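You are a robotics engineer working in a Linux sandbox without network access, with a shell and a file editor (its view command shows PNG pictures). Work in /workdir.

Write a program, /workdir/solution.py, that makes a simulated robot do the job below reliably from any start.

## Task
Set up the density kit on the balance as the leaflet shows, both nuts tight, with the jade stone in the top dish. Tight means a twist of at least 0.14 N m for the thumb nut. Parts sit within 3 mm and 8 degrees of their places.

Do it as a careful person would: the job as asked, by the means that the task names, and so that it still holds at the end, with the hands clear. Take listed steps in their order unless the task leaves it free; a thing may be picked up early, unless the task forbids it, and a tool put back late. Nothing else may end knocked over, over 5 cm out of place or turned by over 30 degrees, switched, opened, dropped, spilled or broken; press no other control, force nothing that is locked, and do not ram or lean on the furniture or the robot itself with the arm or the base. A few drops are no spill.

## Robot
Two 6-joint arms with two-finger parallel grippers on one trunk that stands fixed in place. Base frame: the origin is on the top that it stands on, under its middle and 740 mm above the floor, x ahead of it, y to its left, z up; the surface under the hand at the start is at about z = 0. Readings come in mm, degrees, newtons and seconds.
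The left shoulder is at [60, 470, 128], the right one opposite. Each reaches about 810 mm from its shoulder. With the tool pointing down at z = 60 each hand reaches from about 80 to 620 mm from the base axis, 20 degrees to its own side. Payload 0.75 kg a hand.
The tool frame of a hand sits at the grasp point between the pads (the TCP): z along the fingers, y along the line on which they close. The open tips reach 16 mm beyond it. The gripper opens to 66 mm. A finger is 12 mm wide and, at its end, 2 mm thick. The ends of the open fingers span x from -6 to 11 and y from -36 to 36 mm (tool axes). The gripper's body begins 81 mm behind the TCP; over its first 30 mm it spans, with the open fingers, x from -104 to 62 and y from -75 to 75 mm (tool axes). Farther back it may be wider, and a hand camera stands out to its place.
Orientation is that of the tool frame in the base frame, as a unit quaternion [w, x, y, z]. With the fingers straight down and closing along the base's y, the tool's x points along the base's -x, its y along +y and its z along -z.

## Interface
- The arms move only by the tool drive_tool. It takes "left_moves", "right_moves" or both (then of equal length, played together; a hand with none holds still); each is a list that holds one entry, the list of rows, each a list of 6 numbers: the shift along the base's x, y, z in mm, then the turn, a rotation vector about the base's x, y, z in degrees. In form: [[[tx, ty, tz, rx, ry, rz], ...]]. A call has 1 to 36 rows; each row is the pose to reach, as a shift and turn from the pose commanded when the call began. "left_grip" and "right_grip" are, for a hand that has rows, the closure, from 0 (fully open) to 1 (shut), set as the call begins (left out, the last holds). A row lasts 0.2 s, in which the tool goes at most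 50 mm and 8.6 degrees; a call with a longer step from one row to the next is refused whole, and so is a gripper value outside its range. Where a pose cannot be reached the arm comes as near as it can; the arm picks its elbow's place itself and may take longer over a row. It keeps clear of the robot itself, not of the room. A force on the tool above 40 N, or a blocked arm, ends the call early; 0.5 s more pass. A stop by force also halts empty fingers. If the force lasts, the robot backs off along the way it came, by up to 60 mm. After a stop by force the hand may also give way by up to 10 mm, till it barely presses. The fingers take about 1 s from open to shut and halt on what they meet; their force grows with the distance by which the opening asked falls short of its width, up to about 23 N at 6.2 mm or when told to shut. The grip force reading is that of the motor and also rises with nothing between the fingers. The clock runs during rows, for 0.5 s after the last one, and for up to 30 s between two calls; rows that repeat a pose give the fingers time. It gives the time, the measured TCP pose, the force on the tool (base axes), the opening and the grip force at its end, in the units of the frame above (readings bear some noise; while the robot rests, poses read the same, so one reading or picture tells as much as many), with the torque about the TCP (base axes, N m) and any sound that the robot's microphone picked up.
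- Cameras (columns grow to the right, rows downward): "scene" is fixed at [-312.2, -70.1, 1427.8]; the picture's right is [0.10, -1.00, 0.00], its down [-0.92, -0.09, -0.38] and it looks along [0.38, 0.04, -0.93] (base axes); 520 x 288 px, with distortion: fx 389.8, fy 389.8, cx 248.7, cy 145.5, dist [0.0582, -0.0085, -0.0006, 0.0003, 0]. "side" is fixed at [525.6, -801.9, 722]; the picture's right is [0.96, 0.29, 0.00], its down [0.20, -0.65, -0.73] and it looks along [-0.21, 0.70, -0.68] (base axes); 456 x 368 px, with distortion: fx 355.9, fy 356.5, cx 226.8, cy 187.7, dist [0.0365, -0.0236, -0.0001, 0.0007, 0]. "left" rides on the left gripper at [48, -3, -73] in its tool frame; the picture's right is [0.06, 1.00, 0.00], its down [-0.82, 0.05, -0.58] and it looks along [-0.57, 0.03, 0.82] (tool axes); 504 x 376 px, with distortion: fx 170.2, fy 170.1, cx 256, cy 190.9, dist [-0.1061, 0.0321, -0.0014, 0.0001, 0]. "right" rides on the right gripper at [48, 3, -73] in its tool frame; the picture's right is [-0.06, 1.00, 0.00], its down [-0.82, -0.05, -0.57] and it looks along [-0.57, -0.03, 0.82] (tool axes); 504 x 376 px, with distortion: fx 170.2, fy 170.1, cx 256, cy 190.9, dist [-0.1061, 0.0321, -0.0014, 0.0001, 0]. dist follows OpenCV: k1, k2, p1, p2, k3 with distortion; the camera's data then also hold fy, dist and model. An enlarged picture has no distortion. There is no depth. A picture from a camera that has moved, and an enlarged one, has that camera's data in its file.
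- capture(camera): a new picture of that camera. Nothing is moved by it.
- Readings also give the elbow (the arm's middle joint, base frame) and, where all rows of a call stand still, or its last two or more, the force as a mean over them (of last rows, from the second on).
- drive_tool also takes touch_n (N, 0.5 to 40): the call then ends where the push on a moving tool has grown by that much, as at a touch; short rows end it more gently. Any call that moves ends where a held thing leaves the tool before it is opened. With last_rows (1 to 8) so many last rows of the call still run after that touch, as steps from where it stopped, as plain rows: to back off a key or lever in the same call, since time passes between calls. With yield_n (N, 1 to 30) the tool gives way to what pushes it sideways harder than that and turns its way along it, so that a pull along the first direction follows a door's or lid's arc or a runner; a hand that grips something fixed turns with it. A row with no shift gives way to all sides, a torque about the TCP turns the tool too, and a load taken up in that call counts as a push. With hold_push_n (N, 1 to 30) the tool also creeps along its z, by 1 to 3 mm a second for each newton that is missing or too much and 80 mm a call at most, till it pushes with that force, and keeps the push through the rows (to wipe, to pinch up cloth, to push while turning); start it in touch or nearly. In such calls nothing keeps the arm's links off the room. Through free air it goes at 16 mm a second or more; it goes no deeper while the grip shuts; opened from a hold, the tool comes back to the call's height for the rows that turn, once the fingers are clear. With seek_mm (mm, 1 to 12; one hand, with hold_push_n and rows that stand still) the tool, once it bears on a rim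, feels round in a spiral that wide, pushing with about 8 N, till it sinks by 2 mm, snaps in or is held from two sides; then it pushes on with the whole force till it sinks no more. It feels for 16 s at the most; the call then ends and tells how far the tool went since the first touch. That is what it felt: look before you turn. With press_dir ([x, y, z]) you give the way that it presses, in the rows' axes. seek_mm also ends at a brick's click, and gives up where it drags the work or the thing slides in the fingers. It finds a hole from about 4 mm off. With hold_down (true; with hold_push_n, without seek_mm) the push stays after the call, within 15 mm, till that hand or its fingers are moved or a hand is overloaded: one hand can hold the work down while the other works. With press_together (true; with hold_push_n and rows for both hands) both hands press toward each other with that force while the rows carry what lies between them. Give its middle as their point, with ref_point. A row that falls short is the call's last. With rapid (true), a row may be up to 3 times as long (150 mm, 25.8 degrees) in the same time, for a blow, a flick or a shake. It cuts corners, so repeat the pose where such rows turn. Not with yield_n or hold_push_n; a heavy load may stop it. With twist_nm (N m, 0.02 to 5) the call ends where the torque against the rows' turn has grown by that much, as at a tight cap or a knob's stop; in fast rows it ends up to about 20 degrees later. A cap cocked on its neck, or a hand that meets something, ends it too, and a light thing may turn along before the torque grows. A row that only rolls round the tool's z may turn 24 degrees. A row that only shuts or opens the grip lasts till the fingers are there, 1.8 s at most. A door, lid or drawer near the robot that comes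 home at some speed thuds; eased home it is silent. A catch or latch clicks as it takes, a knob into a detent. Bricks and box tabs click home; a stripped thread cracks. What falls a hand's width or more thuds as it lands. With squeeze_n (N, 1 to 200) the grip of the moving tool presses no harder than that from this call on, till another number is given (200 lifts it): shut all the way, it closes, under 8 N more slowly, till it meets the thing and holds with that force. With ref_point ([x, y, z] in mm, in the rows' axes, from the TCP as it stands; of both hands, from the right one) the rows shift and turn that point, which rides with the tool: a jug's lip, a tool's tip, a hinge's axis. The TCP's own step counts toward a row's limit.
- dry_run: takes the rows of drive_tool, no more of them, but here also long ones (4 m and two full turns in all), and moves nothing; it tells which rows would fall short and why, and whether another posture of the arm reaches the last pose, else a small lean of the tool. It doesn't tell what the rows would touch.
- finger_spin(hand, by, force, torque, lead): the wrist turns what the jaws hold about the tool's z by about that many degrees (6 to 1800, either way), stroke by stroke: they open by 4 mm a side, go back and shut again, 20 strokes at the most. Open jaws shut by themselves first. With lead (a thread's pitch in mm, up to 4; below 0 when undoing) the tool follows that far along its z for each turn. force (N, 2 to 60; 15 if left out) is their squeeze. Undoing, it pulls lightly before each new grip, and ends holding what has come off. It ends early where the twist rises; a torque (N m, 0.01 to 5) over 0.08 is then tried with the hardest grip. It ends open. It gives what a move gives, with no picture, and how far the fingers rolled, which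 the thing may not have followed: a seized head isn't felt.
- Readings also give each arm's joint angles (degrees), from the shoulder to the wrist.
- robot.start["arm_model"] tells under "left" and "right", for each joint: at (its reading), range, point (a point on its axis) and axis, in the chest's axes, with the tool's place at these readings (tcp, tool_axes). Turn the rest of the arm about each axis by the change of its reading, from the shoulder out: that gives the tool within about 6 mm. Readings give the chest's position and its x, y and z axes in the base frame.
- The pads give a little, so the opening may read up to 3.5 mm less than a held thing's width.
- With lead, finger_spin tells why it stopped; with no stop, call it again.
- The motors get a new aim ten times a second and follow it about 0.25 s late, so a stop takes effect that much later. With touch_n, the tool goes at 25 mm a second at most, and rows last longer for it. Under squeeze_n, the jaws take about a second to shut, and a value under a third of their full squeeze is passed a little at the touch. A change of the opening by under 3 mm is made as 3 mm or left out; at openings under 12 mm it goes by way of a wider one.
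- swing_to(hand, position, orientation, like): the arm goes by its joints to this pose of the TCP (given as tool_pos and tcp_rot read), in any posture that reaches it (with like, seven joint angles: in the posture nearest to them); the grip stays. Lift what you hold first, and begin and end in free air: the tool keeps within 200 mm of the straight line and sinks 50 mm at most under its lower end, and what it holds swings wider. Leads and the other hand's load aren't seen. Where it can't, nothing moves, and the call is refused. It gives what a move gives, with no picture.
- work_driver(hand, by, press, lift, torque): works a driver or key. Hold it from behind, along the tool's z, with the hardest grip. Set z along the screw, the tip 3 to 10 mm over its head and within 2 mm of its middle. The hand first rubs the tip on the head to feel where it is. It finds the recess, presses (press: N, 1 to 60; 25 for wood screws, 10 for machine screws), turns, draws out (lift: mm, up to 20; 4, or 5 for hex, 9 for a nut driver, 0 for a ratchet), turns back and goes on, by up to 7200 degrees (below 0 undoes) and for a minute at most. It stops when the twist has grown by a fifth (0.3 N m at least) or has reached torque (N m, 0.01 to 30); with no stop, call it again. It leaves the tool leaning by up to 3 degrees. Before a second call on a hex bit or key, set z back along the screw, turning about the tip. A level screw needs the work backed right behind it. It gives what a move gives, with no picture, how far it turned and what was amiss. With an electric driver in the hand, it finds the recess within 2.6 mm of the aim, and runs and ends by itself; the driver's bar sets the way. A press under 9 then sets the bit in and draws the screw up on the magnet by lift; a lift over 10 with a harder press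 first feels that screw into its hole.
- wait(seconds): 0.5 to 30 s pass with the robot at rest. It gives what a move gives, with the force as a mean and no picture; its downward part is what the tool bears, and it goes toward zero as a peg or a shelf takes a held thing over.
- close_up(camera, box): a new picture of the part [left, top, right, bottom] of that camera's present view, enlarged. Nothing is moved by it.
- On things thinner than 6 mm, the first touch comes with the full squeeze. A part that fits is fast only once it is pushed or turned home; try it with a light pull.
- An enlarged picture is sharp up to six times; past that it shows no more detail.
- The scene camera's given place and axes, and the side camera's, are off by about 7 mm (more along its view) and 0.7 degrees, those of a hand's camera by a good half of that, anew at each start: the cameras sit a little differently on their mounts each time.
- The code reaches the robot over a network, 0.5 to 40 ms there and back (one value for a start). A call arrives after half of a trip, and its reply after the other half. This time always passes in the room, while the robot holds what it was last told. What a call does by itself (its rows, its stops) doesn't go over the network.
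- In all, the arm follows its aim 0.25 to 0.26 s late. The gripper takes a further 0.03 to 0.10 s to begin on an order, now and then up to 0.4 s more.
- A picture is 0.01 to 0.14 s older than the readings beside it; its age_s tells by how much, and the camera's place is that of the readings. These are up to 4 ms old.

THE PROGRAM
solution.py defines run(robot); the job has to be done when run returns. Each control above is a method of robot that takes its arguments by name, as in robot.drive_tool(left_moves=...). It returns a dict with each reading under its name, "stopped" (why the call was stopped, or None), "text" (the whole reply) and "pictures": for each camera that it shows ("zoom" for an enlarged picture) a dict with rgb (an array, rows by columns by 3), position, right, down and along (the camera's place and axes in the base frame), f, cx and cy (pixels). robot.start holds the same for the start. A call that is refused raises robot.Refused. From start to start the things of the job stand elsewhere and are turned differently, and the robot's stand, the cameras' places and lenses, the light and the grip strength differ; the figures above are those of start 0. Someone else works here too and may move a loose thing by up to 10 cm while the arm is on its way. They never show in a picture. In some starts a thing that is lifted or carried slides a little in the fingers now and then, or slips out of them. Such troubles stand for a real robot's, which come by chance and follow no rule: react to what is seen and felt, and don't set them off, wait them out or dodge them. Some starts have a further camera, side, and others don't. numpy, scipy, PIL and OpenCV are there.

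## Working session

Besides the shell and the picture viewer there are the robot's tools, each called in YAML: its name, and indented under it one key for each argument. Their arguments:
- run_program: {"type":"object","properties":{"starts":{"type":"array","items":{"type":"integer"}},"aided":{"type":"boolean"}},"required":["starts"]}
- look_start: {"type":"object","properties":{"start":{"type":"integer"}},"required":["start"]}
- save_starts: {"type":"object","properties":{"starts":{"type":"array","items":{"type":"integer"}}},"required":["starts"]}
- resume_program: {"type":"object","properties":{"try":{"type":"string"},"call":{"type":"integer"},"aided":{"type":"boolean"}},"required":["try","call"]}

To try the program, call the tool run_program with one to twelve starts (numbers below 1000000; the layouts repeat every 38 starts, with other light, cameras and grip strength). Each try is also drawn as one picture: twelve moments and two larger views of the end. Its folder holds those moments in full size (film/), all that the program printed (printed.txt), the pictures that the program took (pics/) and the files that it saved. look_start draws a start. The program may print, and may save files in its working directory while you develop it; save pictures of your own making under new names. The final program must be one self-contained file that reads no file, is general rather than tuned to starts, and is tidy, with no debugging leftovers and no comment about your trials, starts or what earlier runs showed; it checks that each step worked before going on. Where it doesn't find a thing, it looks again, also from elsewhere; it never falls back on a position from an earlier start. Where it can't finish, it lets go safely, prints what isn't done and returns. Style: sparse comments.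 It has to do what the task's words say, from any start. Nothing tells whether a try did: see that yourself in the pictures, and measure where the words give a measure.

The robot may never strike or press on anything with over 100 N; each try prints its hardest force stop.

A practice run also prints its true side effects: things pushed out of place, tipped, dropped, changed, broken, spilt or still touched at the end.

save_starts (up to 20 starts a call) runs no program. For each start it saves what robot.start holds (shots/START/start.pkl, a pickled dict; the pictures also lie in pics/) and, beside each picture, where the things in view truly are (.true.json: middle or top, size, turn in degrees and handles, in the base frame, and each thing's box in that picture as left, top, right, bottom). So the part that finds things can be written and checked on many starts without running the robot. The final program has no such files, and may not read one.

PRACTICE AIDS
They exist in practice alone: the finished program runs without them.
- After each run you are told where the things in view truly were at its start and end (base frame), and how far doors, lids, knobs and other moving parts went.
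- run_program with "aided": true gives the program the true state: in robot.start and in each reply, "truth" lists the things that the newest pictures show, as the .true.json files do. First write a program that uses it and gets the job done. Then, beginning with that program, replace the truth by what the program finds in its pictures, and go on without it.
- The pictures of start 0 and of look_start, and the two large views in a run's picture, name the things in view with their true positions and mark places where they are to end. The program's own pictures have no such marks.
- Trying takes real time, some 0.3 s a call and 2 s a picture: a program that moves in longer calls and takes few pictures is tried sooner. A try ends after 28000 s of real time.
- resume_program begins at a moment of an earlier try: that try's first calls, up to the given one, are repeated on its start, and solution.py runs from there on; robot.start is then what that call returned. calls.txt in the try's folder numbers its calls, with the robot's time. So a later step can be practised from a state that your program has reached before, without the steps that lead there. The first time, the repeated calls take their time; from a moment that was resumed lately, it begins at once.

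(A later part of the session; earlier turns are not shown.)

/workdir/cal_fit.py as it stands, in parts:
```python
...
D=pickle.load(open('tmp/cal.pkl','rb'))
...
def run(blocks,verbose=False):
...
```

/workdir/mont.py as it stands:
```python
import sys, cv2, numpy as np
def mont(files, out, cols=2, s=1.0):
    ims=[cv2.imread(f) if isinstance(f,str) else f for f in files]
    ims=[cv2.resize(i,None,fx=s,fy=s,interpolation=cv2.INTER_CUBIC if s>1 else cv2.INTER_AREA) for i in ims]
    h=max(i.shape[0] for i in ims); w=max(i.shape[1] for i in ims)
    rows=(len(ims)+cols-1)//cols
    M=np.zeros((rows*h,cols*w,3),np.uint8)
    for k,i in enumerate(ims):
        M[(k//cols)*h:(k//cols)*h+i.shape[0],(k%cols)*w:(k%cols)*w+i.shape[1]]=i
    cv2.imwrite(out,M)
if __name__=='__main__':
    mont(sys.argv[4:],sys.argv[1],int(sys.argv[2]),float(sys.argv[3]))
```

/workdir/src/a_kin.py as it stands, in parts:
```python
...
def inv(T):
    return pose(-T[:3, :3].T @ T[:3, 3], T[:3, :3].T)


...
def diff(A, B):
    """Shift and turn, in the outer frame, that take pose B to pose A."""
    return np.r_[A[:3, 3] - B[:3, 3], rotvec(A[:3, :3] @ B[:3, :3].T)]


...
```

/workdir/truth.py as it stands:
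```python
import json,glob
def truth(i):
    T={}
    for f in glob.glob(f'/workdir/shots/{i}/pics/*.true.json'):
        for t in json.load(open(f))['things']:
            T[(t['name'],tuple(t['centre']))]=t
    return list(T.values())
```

```bash
cd /workdir; cat m_fing.py | head -70; python3 - <<'E'
from truth import truth
import numpy as np
for i in range(20):
    T=truth(i); d={}
    for t in T: d.setdefault(t['name'],[]).append(t)
    b=d['density balance'][0]; a=np.radians(b['yaw']); pin=np.array(b['centre'][:2])+20*np.array([-np.sin(a),np.cos(a)])
    st=[pin+s*50*np.array([np.cos(a),np.sin(a)]) for s in(-1,1)]
    print(i,len(T),pin.round(),b['yaw'],'studs L/R',[(int(np.hypot(*(s-[60,470]))),int(np.hypot(*(s-[60,-470])))) for s in st],[ (t['name'],t['centre'],t['size'],t['yaw'],t['tilt']) for t in T if 'leaf' in t['name']],[(t['centre'][:2],t['yaw'],t['foot_top_z']) for t in d.get('thermometer post',[])])
E
```

```text
exec(open('dev.py').read())
from scipy.optimize import least_squares
S=[e for e in shots('007_start9') if e['tag']=='finger']
def rays(k,u):
    e=S[k]; pic=Picture(e['pic']); C=inv(toolpose(e))@pic.given
    return C[:3,3],C[:3,:3]@unit(ray(pic,np.array([u[0],u[1]-357])/.95)[0]),e['r']['right_grip_width']
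def tri(obs):
    A=np.zeros((3,3));b=np.zeros(3)
    for k,s,u in obs:
        o,d,w=rays(k,u); m=np.array([1,s,1]); o=o*m-[0,w/2,0]; d=d*m; M=np.eye(3)-np.outer(d,d); A+=M; b+=M@o
    return np.linalg.solve(A,b)
A=tri([(1,-1,(121,543)),(1,1,(380,529)),(7,-1,(229,537)),(7,1,(271,534))]); B=tri([(1,-1,(128,577)),(1,1,(377,563)),(7,-1,(231,567)),(7,1,(270,563))])
def dirn(P,obs):
    N=[]
    for k,s,u in obs:
        o,d,w=rays(k,u); m=np.array([1,s,1]); o=o*m-[0,w/2,0]; N.append(unit(np.cross(P-o,d*m)))
    v=np.linalg.svd(np.array(N))[2][-1]; return v/-v[2]
print(A,B,dirn(A,[(1,-1,(0,598)),(1,1,(479,562)),(5,-1,(0,632)),(5,1,(479,606))]),dirn(B,[(1,-1,(70,714)),(1,1,(452,714)),(7,-1,(215,714)),(7,1,(290,714))]))
def lines(p):
    A,B=p[:3],p[3:6]
    return [(A+.06*(B-A),B+.06*(A-B)),(A+.5*np.r_[p[6:8],-1],A+30*np.r_[p[6:8],-1]),(B+.5*np.r_[p[8:10],-1],B+45*np.r_[p[8:10],-1])]
p=np.r_[A,B,dirn(A,[(1,-1,(0,598)),(1,1,(479,562)),(5,-1,(0,632)),(5,1,(479,606))])[:2],dirn(B,[(1,-1,(70,714)),(1,1,(452,714)),(7,-1,(215,714)),(7,1,(290,714))])[:2]]
for k,sg,u in[(1,-1,(0,598)),(1,1,(479,553)),(3,-1,(0,611)),(3,1,(479,576)),(5,-1,(0,632)),(5,1,(479,604)),(7,-1,(0,639)),(7,1,(479,612))]:
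    ua={(1,-1):(121,543),(1,1):(380,529),(3,-1):(165,540),(3,1):(336,530),(5,-1):(204,538),(5,1):(296,532),(7,-1):(229,537),(7,1):(271,534)}[k,sg]
    n=unit(np.cross(rays(k,ua)[1]*[1,sg,1],rays(k,u)[1]*[1,sg,1])); NN=globals().setdefault('NN',[]); NN.append(n)
v=np.linalg.svd(np.array(NN))[2][-1]; print(v/-v[2],np.array(NN)@v); p[6:8]=(v/-v[2])[:2]
p=np.array([9.668, 0.295, 14.157, -0.211, -0.044, 13.224, 0.173, 0.524, -0.363, 0.101])
G=[]
for run in('007_start9','007_start14'):
    for h in('left','right'): G.append([(Picture(e['pic']),e['r'][h+'_grip_width'],toolpose(e)) for e in shots(run) if e['tag']=='finger' and e['h']==h and e['r'][h+'_grip_width']>20])
for i in range(20):
    s=pickle.load(open(f'shots/{i}/start.pkl','rb'))
    for h in('left','right'): G.append([(Picture(s['pictures'][h]),s[h+'_grip_width'],from_quat(s[h+'_tool_pos'],s[h+'_tcp_rot']))])
def shape(p,w,Shape=Shape,cn=None):
    Rec.counts=cn and list(cn); Rec.log=[]; F=Rec()
    for s in(1,-1):
        for a,b in lines(p): F.line((a+[0,w/2,0])*[1,s,1],(b+[0,w/2,0])*[1,s,1],(1,0,-1),(-1,0,1))
    return F,Rec.log
cov=spread(3,3,3,.3,.3,.3); Ts=[];T0=[]
for g in G:
    pic,w,T=g[0]; t0=inv(pic.given)@T; A_=adjoint(inv(t0)); f=fit([(pic,np.eye(4),[])],[(shape(p,w)[0],np.eye(4))],t0,A_@(cov*2)@A_.T,8); Ts.append(f.T); T0.append(t0)
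for s in(3,2,2,1.5,1,.8,.7,.7):
    N=10+6*len(G); info=np.eye(N)*1e-2; mean=np.zeros(N); rows=[]
    for i,g in enumerate(G):
        sl=slice(10+6*i,16+6*i); A_=adjoint(inv(T0[i])); info[sl,sl]=np.linalg.inv(A_@cov@A_.T); mean[sl]=untwist(inv(Ts[i])@T0[i]); T=Ts[i]
        for pic,w,_ in g:
            sh,cn=shape(p,w); o=outline(pic,sh,T,[],3); J=np.zeros((len(o.w),N)); J[:,sl]=pixel_rates(pic,T,o)
            for k in range(10): J[:,k]=((pic.project(apply(T,shape(p+np.eye(10)[k]*1e-3,w,cn=cn)[0].edges(np.zeros(3))[o.index,:3]))-o.u)*o.n).sum(1)/1e-3
            rows.append((J,*edges_near(pic,o,np.ceil(2.2*s+1)),o.w/(1+np.bincount(o.edge)[o.edge]/25)))
    J,at,sure,w=(np.concatenate(c) for c in zip(*rows)); x,H,tot,tg=solve_edges(J,at,sure,w,info,mean,[s,s,.8*s]); p=p+x[:10]
    for i in range(len(G)): Ts[i]=Ts[i]@twist(x[10+6*i:16+6*i])
ww=tot/(tot+.25); print(p.round(3).tolist(),'rms',np.sqrt((ww*(tg-J@x)**2).sum()/ww.sum()),ww.mean())
E=np.array([untwist(t0@inv(t)) for t0,t in zip(T0,Ts)]); print(E[:4]); print(E.mean(0),E.std(0))
0 and print([ (inv(t0)).round(4).tolist() for t0 in T0[:2]], np.std([untwist(inv(T0[4])@t) for t in T0[4::2]],0))
mont([draw(pic,[outline(pic,shape(p,w)[0],Ts[i],[],5)],'',1,gain=2) for i,k in((1,0),(1,1),(1,3),(2,5)) for pic,w,_ in [G[i][k]]],'tmp/a.png',4,.95)

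print(np.abs(E).max(0))0 16 [323. -76.] -91.0 studs L/R [(562, 516), (651, 432)] [] [([325.0, -274.0], 103.0, [-1.0, 11.0])]
1 16 [217. -29.] 89.0 studs L/R [(570, 421), (475, 516)] [] [([298.0, -256.0], 5.0, [-1.0, 11.0])]
2 16 [321. -57.] -84.0 studs L/R [(541, 528), (635, 450)] [('leaflet', [625.0, -22.0, 133.0], [420.0, 193.0, 265.0], -91.0, 0)] [([466.0, -65.0], 94.0, [-1.0, 11.0])]
3 16 [345. -65.] -2.0 studs L/R [(582, 469), (632, 524)] [('leaflet', [619.0, -50.0, 133.0], [420.0, 193.0, 265.0], -90.0, 0)] [([138.0, 30.0], 35.0, [-1.0, 11.0])]
4 16 [347. -39.] 6.0 studs L/R [(566, 487), (605, 550)] [('leaflet', [600.0, -86.0, 133.0], [420.0, 193.0, 265.0], -91.0, 0)] [([258.0, -315.0], -150.0, [-1.0, 11.0])]
5 16 [278. -40.] 17.0 studs L/R [(551, 449), (562, 518)] [] [([485.0, -380.0], 91.0, [-1.0, 11.0])]
6 16 [295. -10.] 98.0 studs L/R [(582, 476), (487, 558)] [] [([351.0, -312.0], 26.0, [-1.0, 11.0])]
7 16 [361. -68.] -105.0 studs L/R [(582, 548), (653, 456)] [('leaflet', [619.0, -50.0, 133.0], [420.0, 193.0, 265.0], -90.0, 0)] [([374.0, -467.0], 93.0, [-1.0, 11.0])]
8 16 [ 375. -105.] -170.0 studs L/R [(673, 522), (641, 445)] [('leaflet', [617.0, -65.0, 133.0], [420.0, 193.0, 265.0], -89.0, 0)] [([184.0, -368.0], -165.0, [-1.0, 11.0])]
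9 16 [379.  55.] -88.0 studs L/R [(483, 656), (565, 572)] [] [([193.0, -38.0], 112.0, [0.0, 34.0])]
10 16 [180. -93.] 176.0 studs L/R [(591, 410), (563, 386)] [] [([369.0, -343.0], 59.0, [-1.0, 11.0])]
11 16 [335.  21.] -166.0 studs L/R [(543, 597), (514, 529)] [] [([151.0, -274.0], -96.0, [-1.0, 11.0])]
12 16 [347. -23.] -89.0 studs L/R [(527, 573), (614, 490)] [('leaflet', [621.0, -52.0, 133.0], [420.0, 193.0, 265.0], -90.0, 0)] [([478.0, -153.0], -98.0, [-1.0, 11.0])]
13 16 [352. -59.] -93.0 studs L/R [(562, 546), (647, 462)] [('leaflet', [577.0, 18.0, 133.0], [420.0, 193.0, 265.0], -100.0, 0)] [([218.0, -276.0], -177.0, [-1.0, 11.0])]
14 16 [301. -55.] -93.0 studs L/R [(533, 524), (622, 435)] [] [([446.0, -148.0], 178.0, [-1.0, 11.0])]
15 16 [423. -46.] -93.0 studs L/R [(592, 598), (670, 519)] [('leaflet', [619.0, -50.0, 133.0], [420.0, 193.0, 265.0], -90.0, 0)] [([270.0, -289.0], 103.0, [-1.0, 11.0])]
16 16 [ 185. -180.] 178.0 studs L/R [(674, 337), (652, 301)] [] [([521.0, -361.0], 55.0, [0.0, 34.0])]
17 16 [278.  21.] -94.0 studs L/R [(456, 584), (543, 490)] [] [([453.0, 53.0], -9.0, [-1.0, 11.0])]
18 16 [ 275. -100.] -90.0 studs L/R [(562, 471), (656, 385)] [('leaflet', [560.0, -93.0, 133.0], [420.0, 193.0, 265.0], -89.0, 0)] [([417.0, -37.0], -1.0, [-1.0, 11.0])]
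19 16 [344. -87.] -94.0 studs L/R [(583, 519), (668, 435)] [('leaflet', [622.0, -40.0, 133.0], [420.0, 193.0, 265.0], -90.0, 0)] [([490.0, 104.0], -32.0, [-1.0, 11.0])]
```

```bash
cd /workdir; python3 - <<'E'
import cv2
from mont import mont
ims=[]
for i in range(20):
    im=cv2.imread(f'shots/{i}/pics/000_scene.png'); cv2.putText(im,str(i),(4,16),0,0.6,(0,0,255),2); ims.append(im)
mont(ims,'tmp/a.png',4,0.95)
E
```

```text
(no output)
```

View /workdir/tmp/a.png

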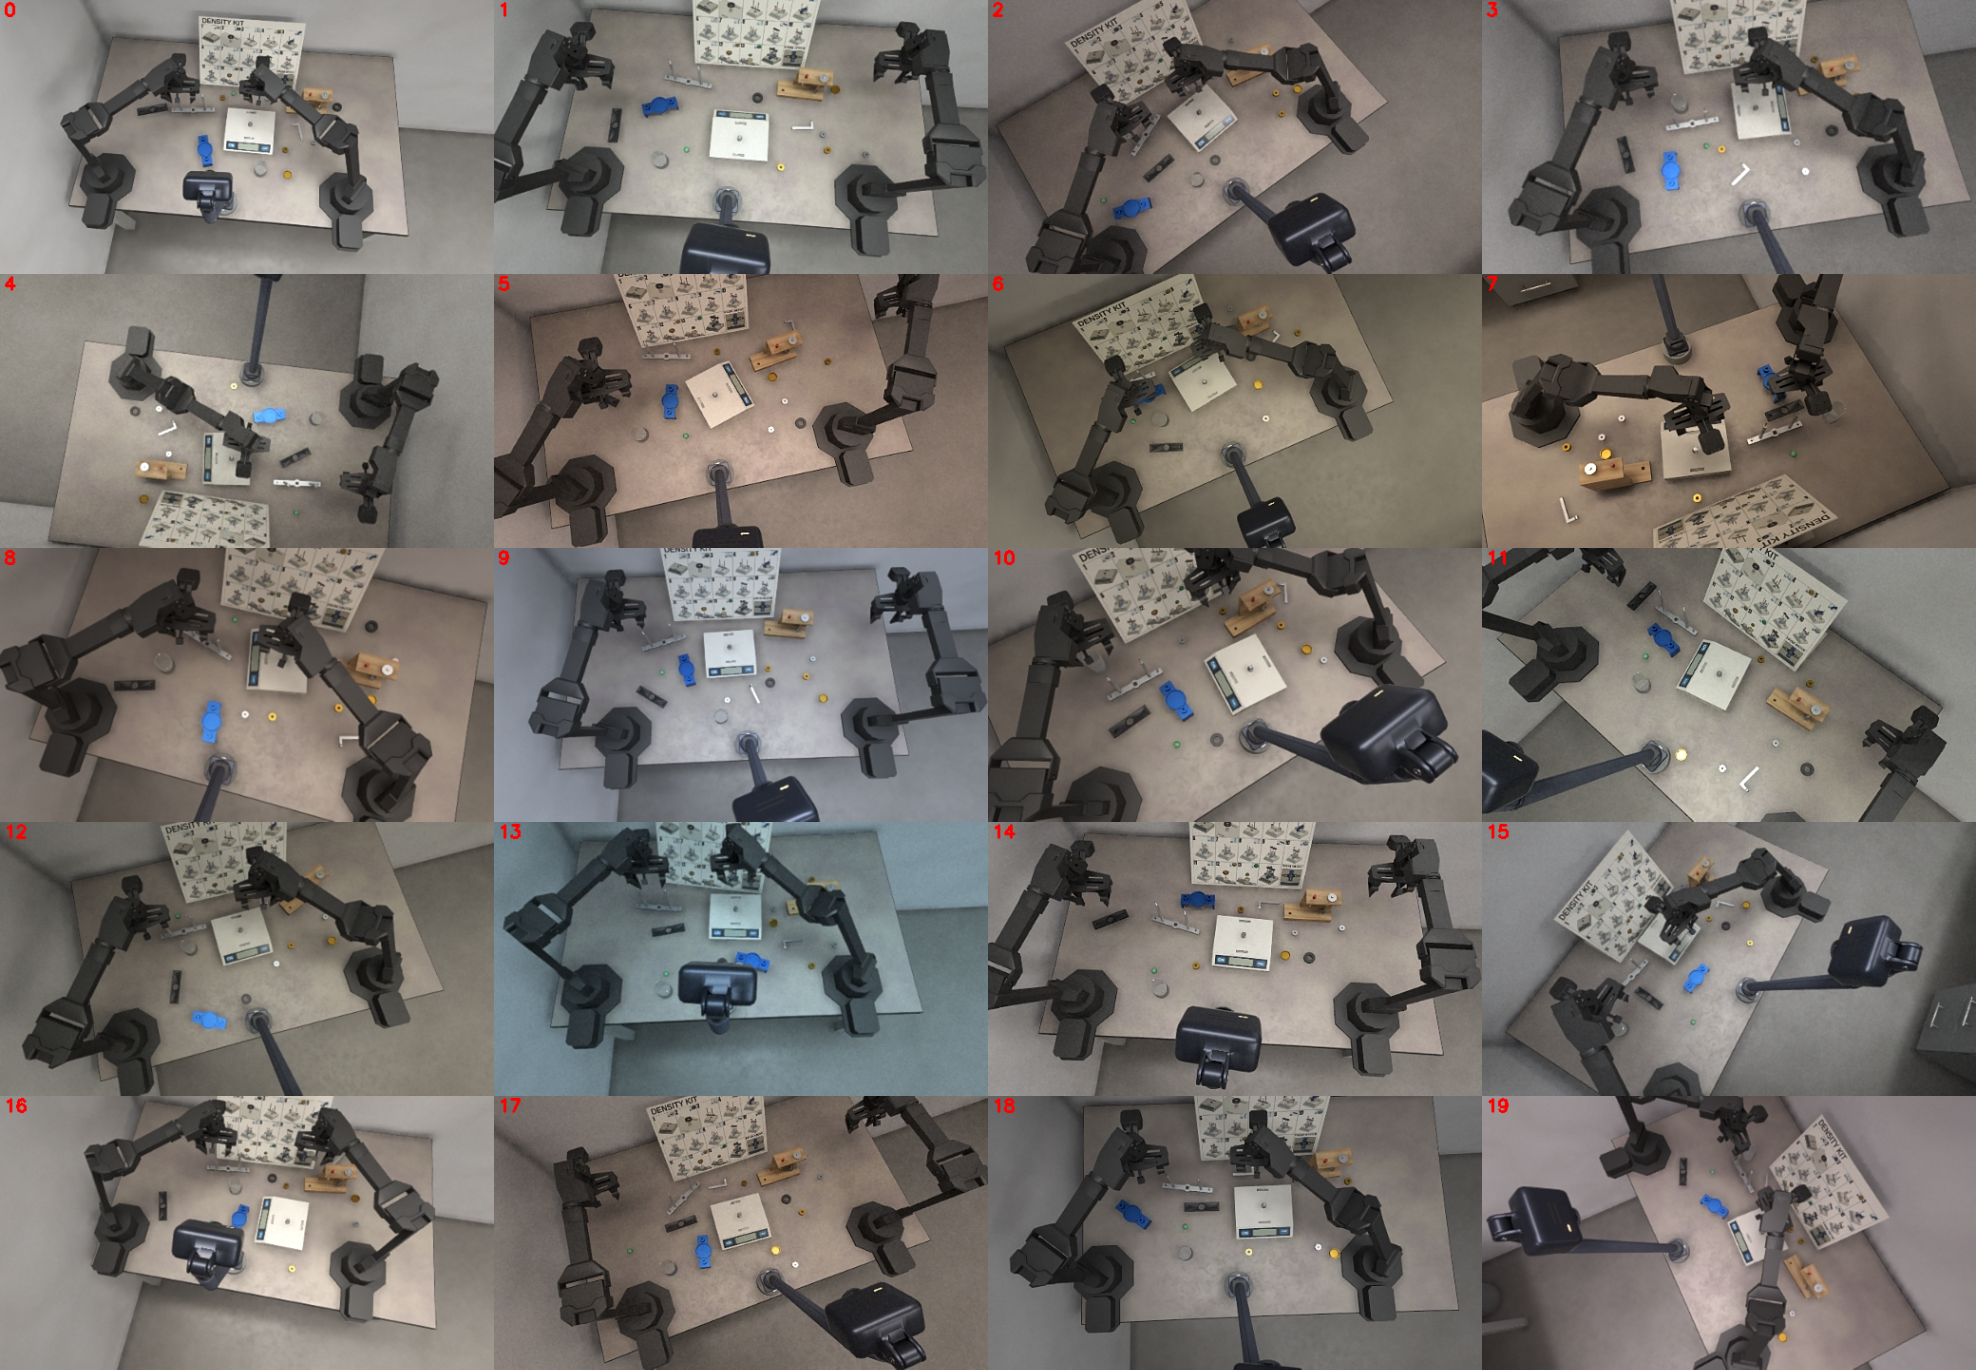

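```bash
cd /workdir; python3 - <<'E' 2>&1 | tail -50
import cal_fit as c
c.run(['flex','dir'],True)
import numpy as np
for name,d in c.D.items():
  for h in('right','left'):
    R=[r for r in d['rec'] if r['h']==h and r['score']>0.55]
    E=np.array([c.diff(d['Tw']@c.inv(r['T'])@c.inv(r['given'])@r['tool'],r['tool']) for r in R]); print(name,h,E.mean(0),E.std(0))
E
head -20 runs/007_start9/calls.txt; ls runs/007_start9/pics | head -12
```

```text
    meas sd [1.66 1.71 0.77 0.43 0.42 0.21]
007_start9 right 41 cost 305 tool-frame med err [1.86 1.22 0.47 0.29 0.4  0.17]
     off [-1.34  1.68 -1.21  1.36  3.91  0.66]
     mount [-2.21 -2.25 -1.07 -0.55 -0.25  0.37]
     obj [ 1.98 -1.7   0.35  0.18 -0.18 -0.82]
     flex [ 0.   -0.06  0.01 -0.75 -0.61  0.94]
     dir [-0.   -0.02 -0.    0.   -0.02 -0.05]
    meas sd [2.06 2.02 0.81 0.45 0.48 0.2 ]
007_start9 left 26 cost 88 tool-frame med err [1.52 1.47 0.82 0.35 0.39 0.05]
     off [ 0.24 -0.73  0.93 -1.36 -1.25 -0.18]
     mount [ 0.68 -0.34 -0.72 -0.4   0.21 -0.1 ]
     obj [ 2.02  1.52  0.01  0.08  0.06 -0.15]
     flex [ 0.    0.06 -0.15  0.2   0.29  0.3 ]
     dir [-0.   -0.03  0.   -0.01 -0.01 -0.03]
    meas sd [1.49 1.33 0.6  0.37 0.41 0.19]
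007_start14 right 42 cost 140 tool-frame med err [0.93 0.88 0.58 0.26 0.22 0.06]
     off [-0.84 -0.29  0.48  1.24  1.1  -1.53]
     mount [-3.61 -1.43  7.18 -0.41  0.06 -0.86]
     obj [ 1.4  -1.07  0.07  0.15 -0.03 -0.6 ]
     flex [ 0.    0.01 -0.05  0.01 -0.06 -0.28]
     dir [-0.01 -0.02 -0.01 -0.01  0.   -0.03]
    meas sd [1.62 1.36 0.66 0.38 0.43 0.19]
007_start14 left 26 cost 90 tool-frame med err [0.88 1.22 0.36 0.26 0.24 0.12]
     off [ 0.56 -0.1  -1.33 -1.03  1.19 -0.24]
     mount [-1.4  -4.48  0.17 -0.39 -0.25 -0.13]
     obj [-0.19 -0.19  0.04  0.21  0.09  0.18]
     flex [ 0.    0.02  0.26  0.2  -0.08 -0.01]
     dir [-0.01 -0.01 -0.01 -0.02 -0.03  0.01]
007_start9 right [  8.15 -10.6   -6.64  -1.77   3.78  -0.62] [3.55 3.51 2.37 0.63 0.42 0.74]
007_start9 left [-1.57 -0.58  2.03 -1.8   0.4   0.55] [1.25 2.02 1.15 0.3  0.75 0.4 ]
007_start14 right [ 1.88 -1.   -6.62 -0.54  1.7   2.28] [3.4  3.32 2.19 0.88 0.63 0.32]
007_start14 left [1.67 3.48 0.42 0.28 1.67 0.44] [4.21 3.06 2.5  0.59 0.32 0.3 ]
1 1.0 s swing_to
2 1.9 s swing_to
3 3.3 s drive_tool
4 4.6 s drive_tool
5 6.1 s drive_tool
6 7.6 s drive_tool
7 8.3 s drive_tool
8 8.4 s capture
9 9.5 s drive_tool
10 10.6 s drive_tool
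11 11.7 s drive_tool
12 12.9 s drive_tool
13 14.0 s drive_tool
14 14.9 s drive_tool
15 14.9 s capture
16 16.1 s drive_tool
17 17.2 s drive_tool
18 18.4 s drive_tool
19 19.5 s drive_tool
20 20.6 s drive_tool
000_left.json
000_left.png
000_right.json
000_right.png
000_scene.json
000_scene.png
000_side.json
000_side.png
009_right.json
009_right.png
017_right.json
017_right.png
```

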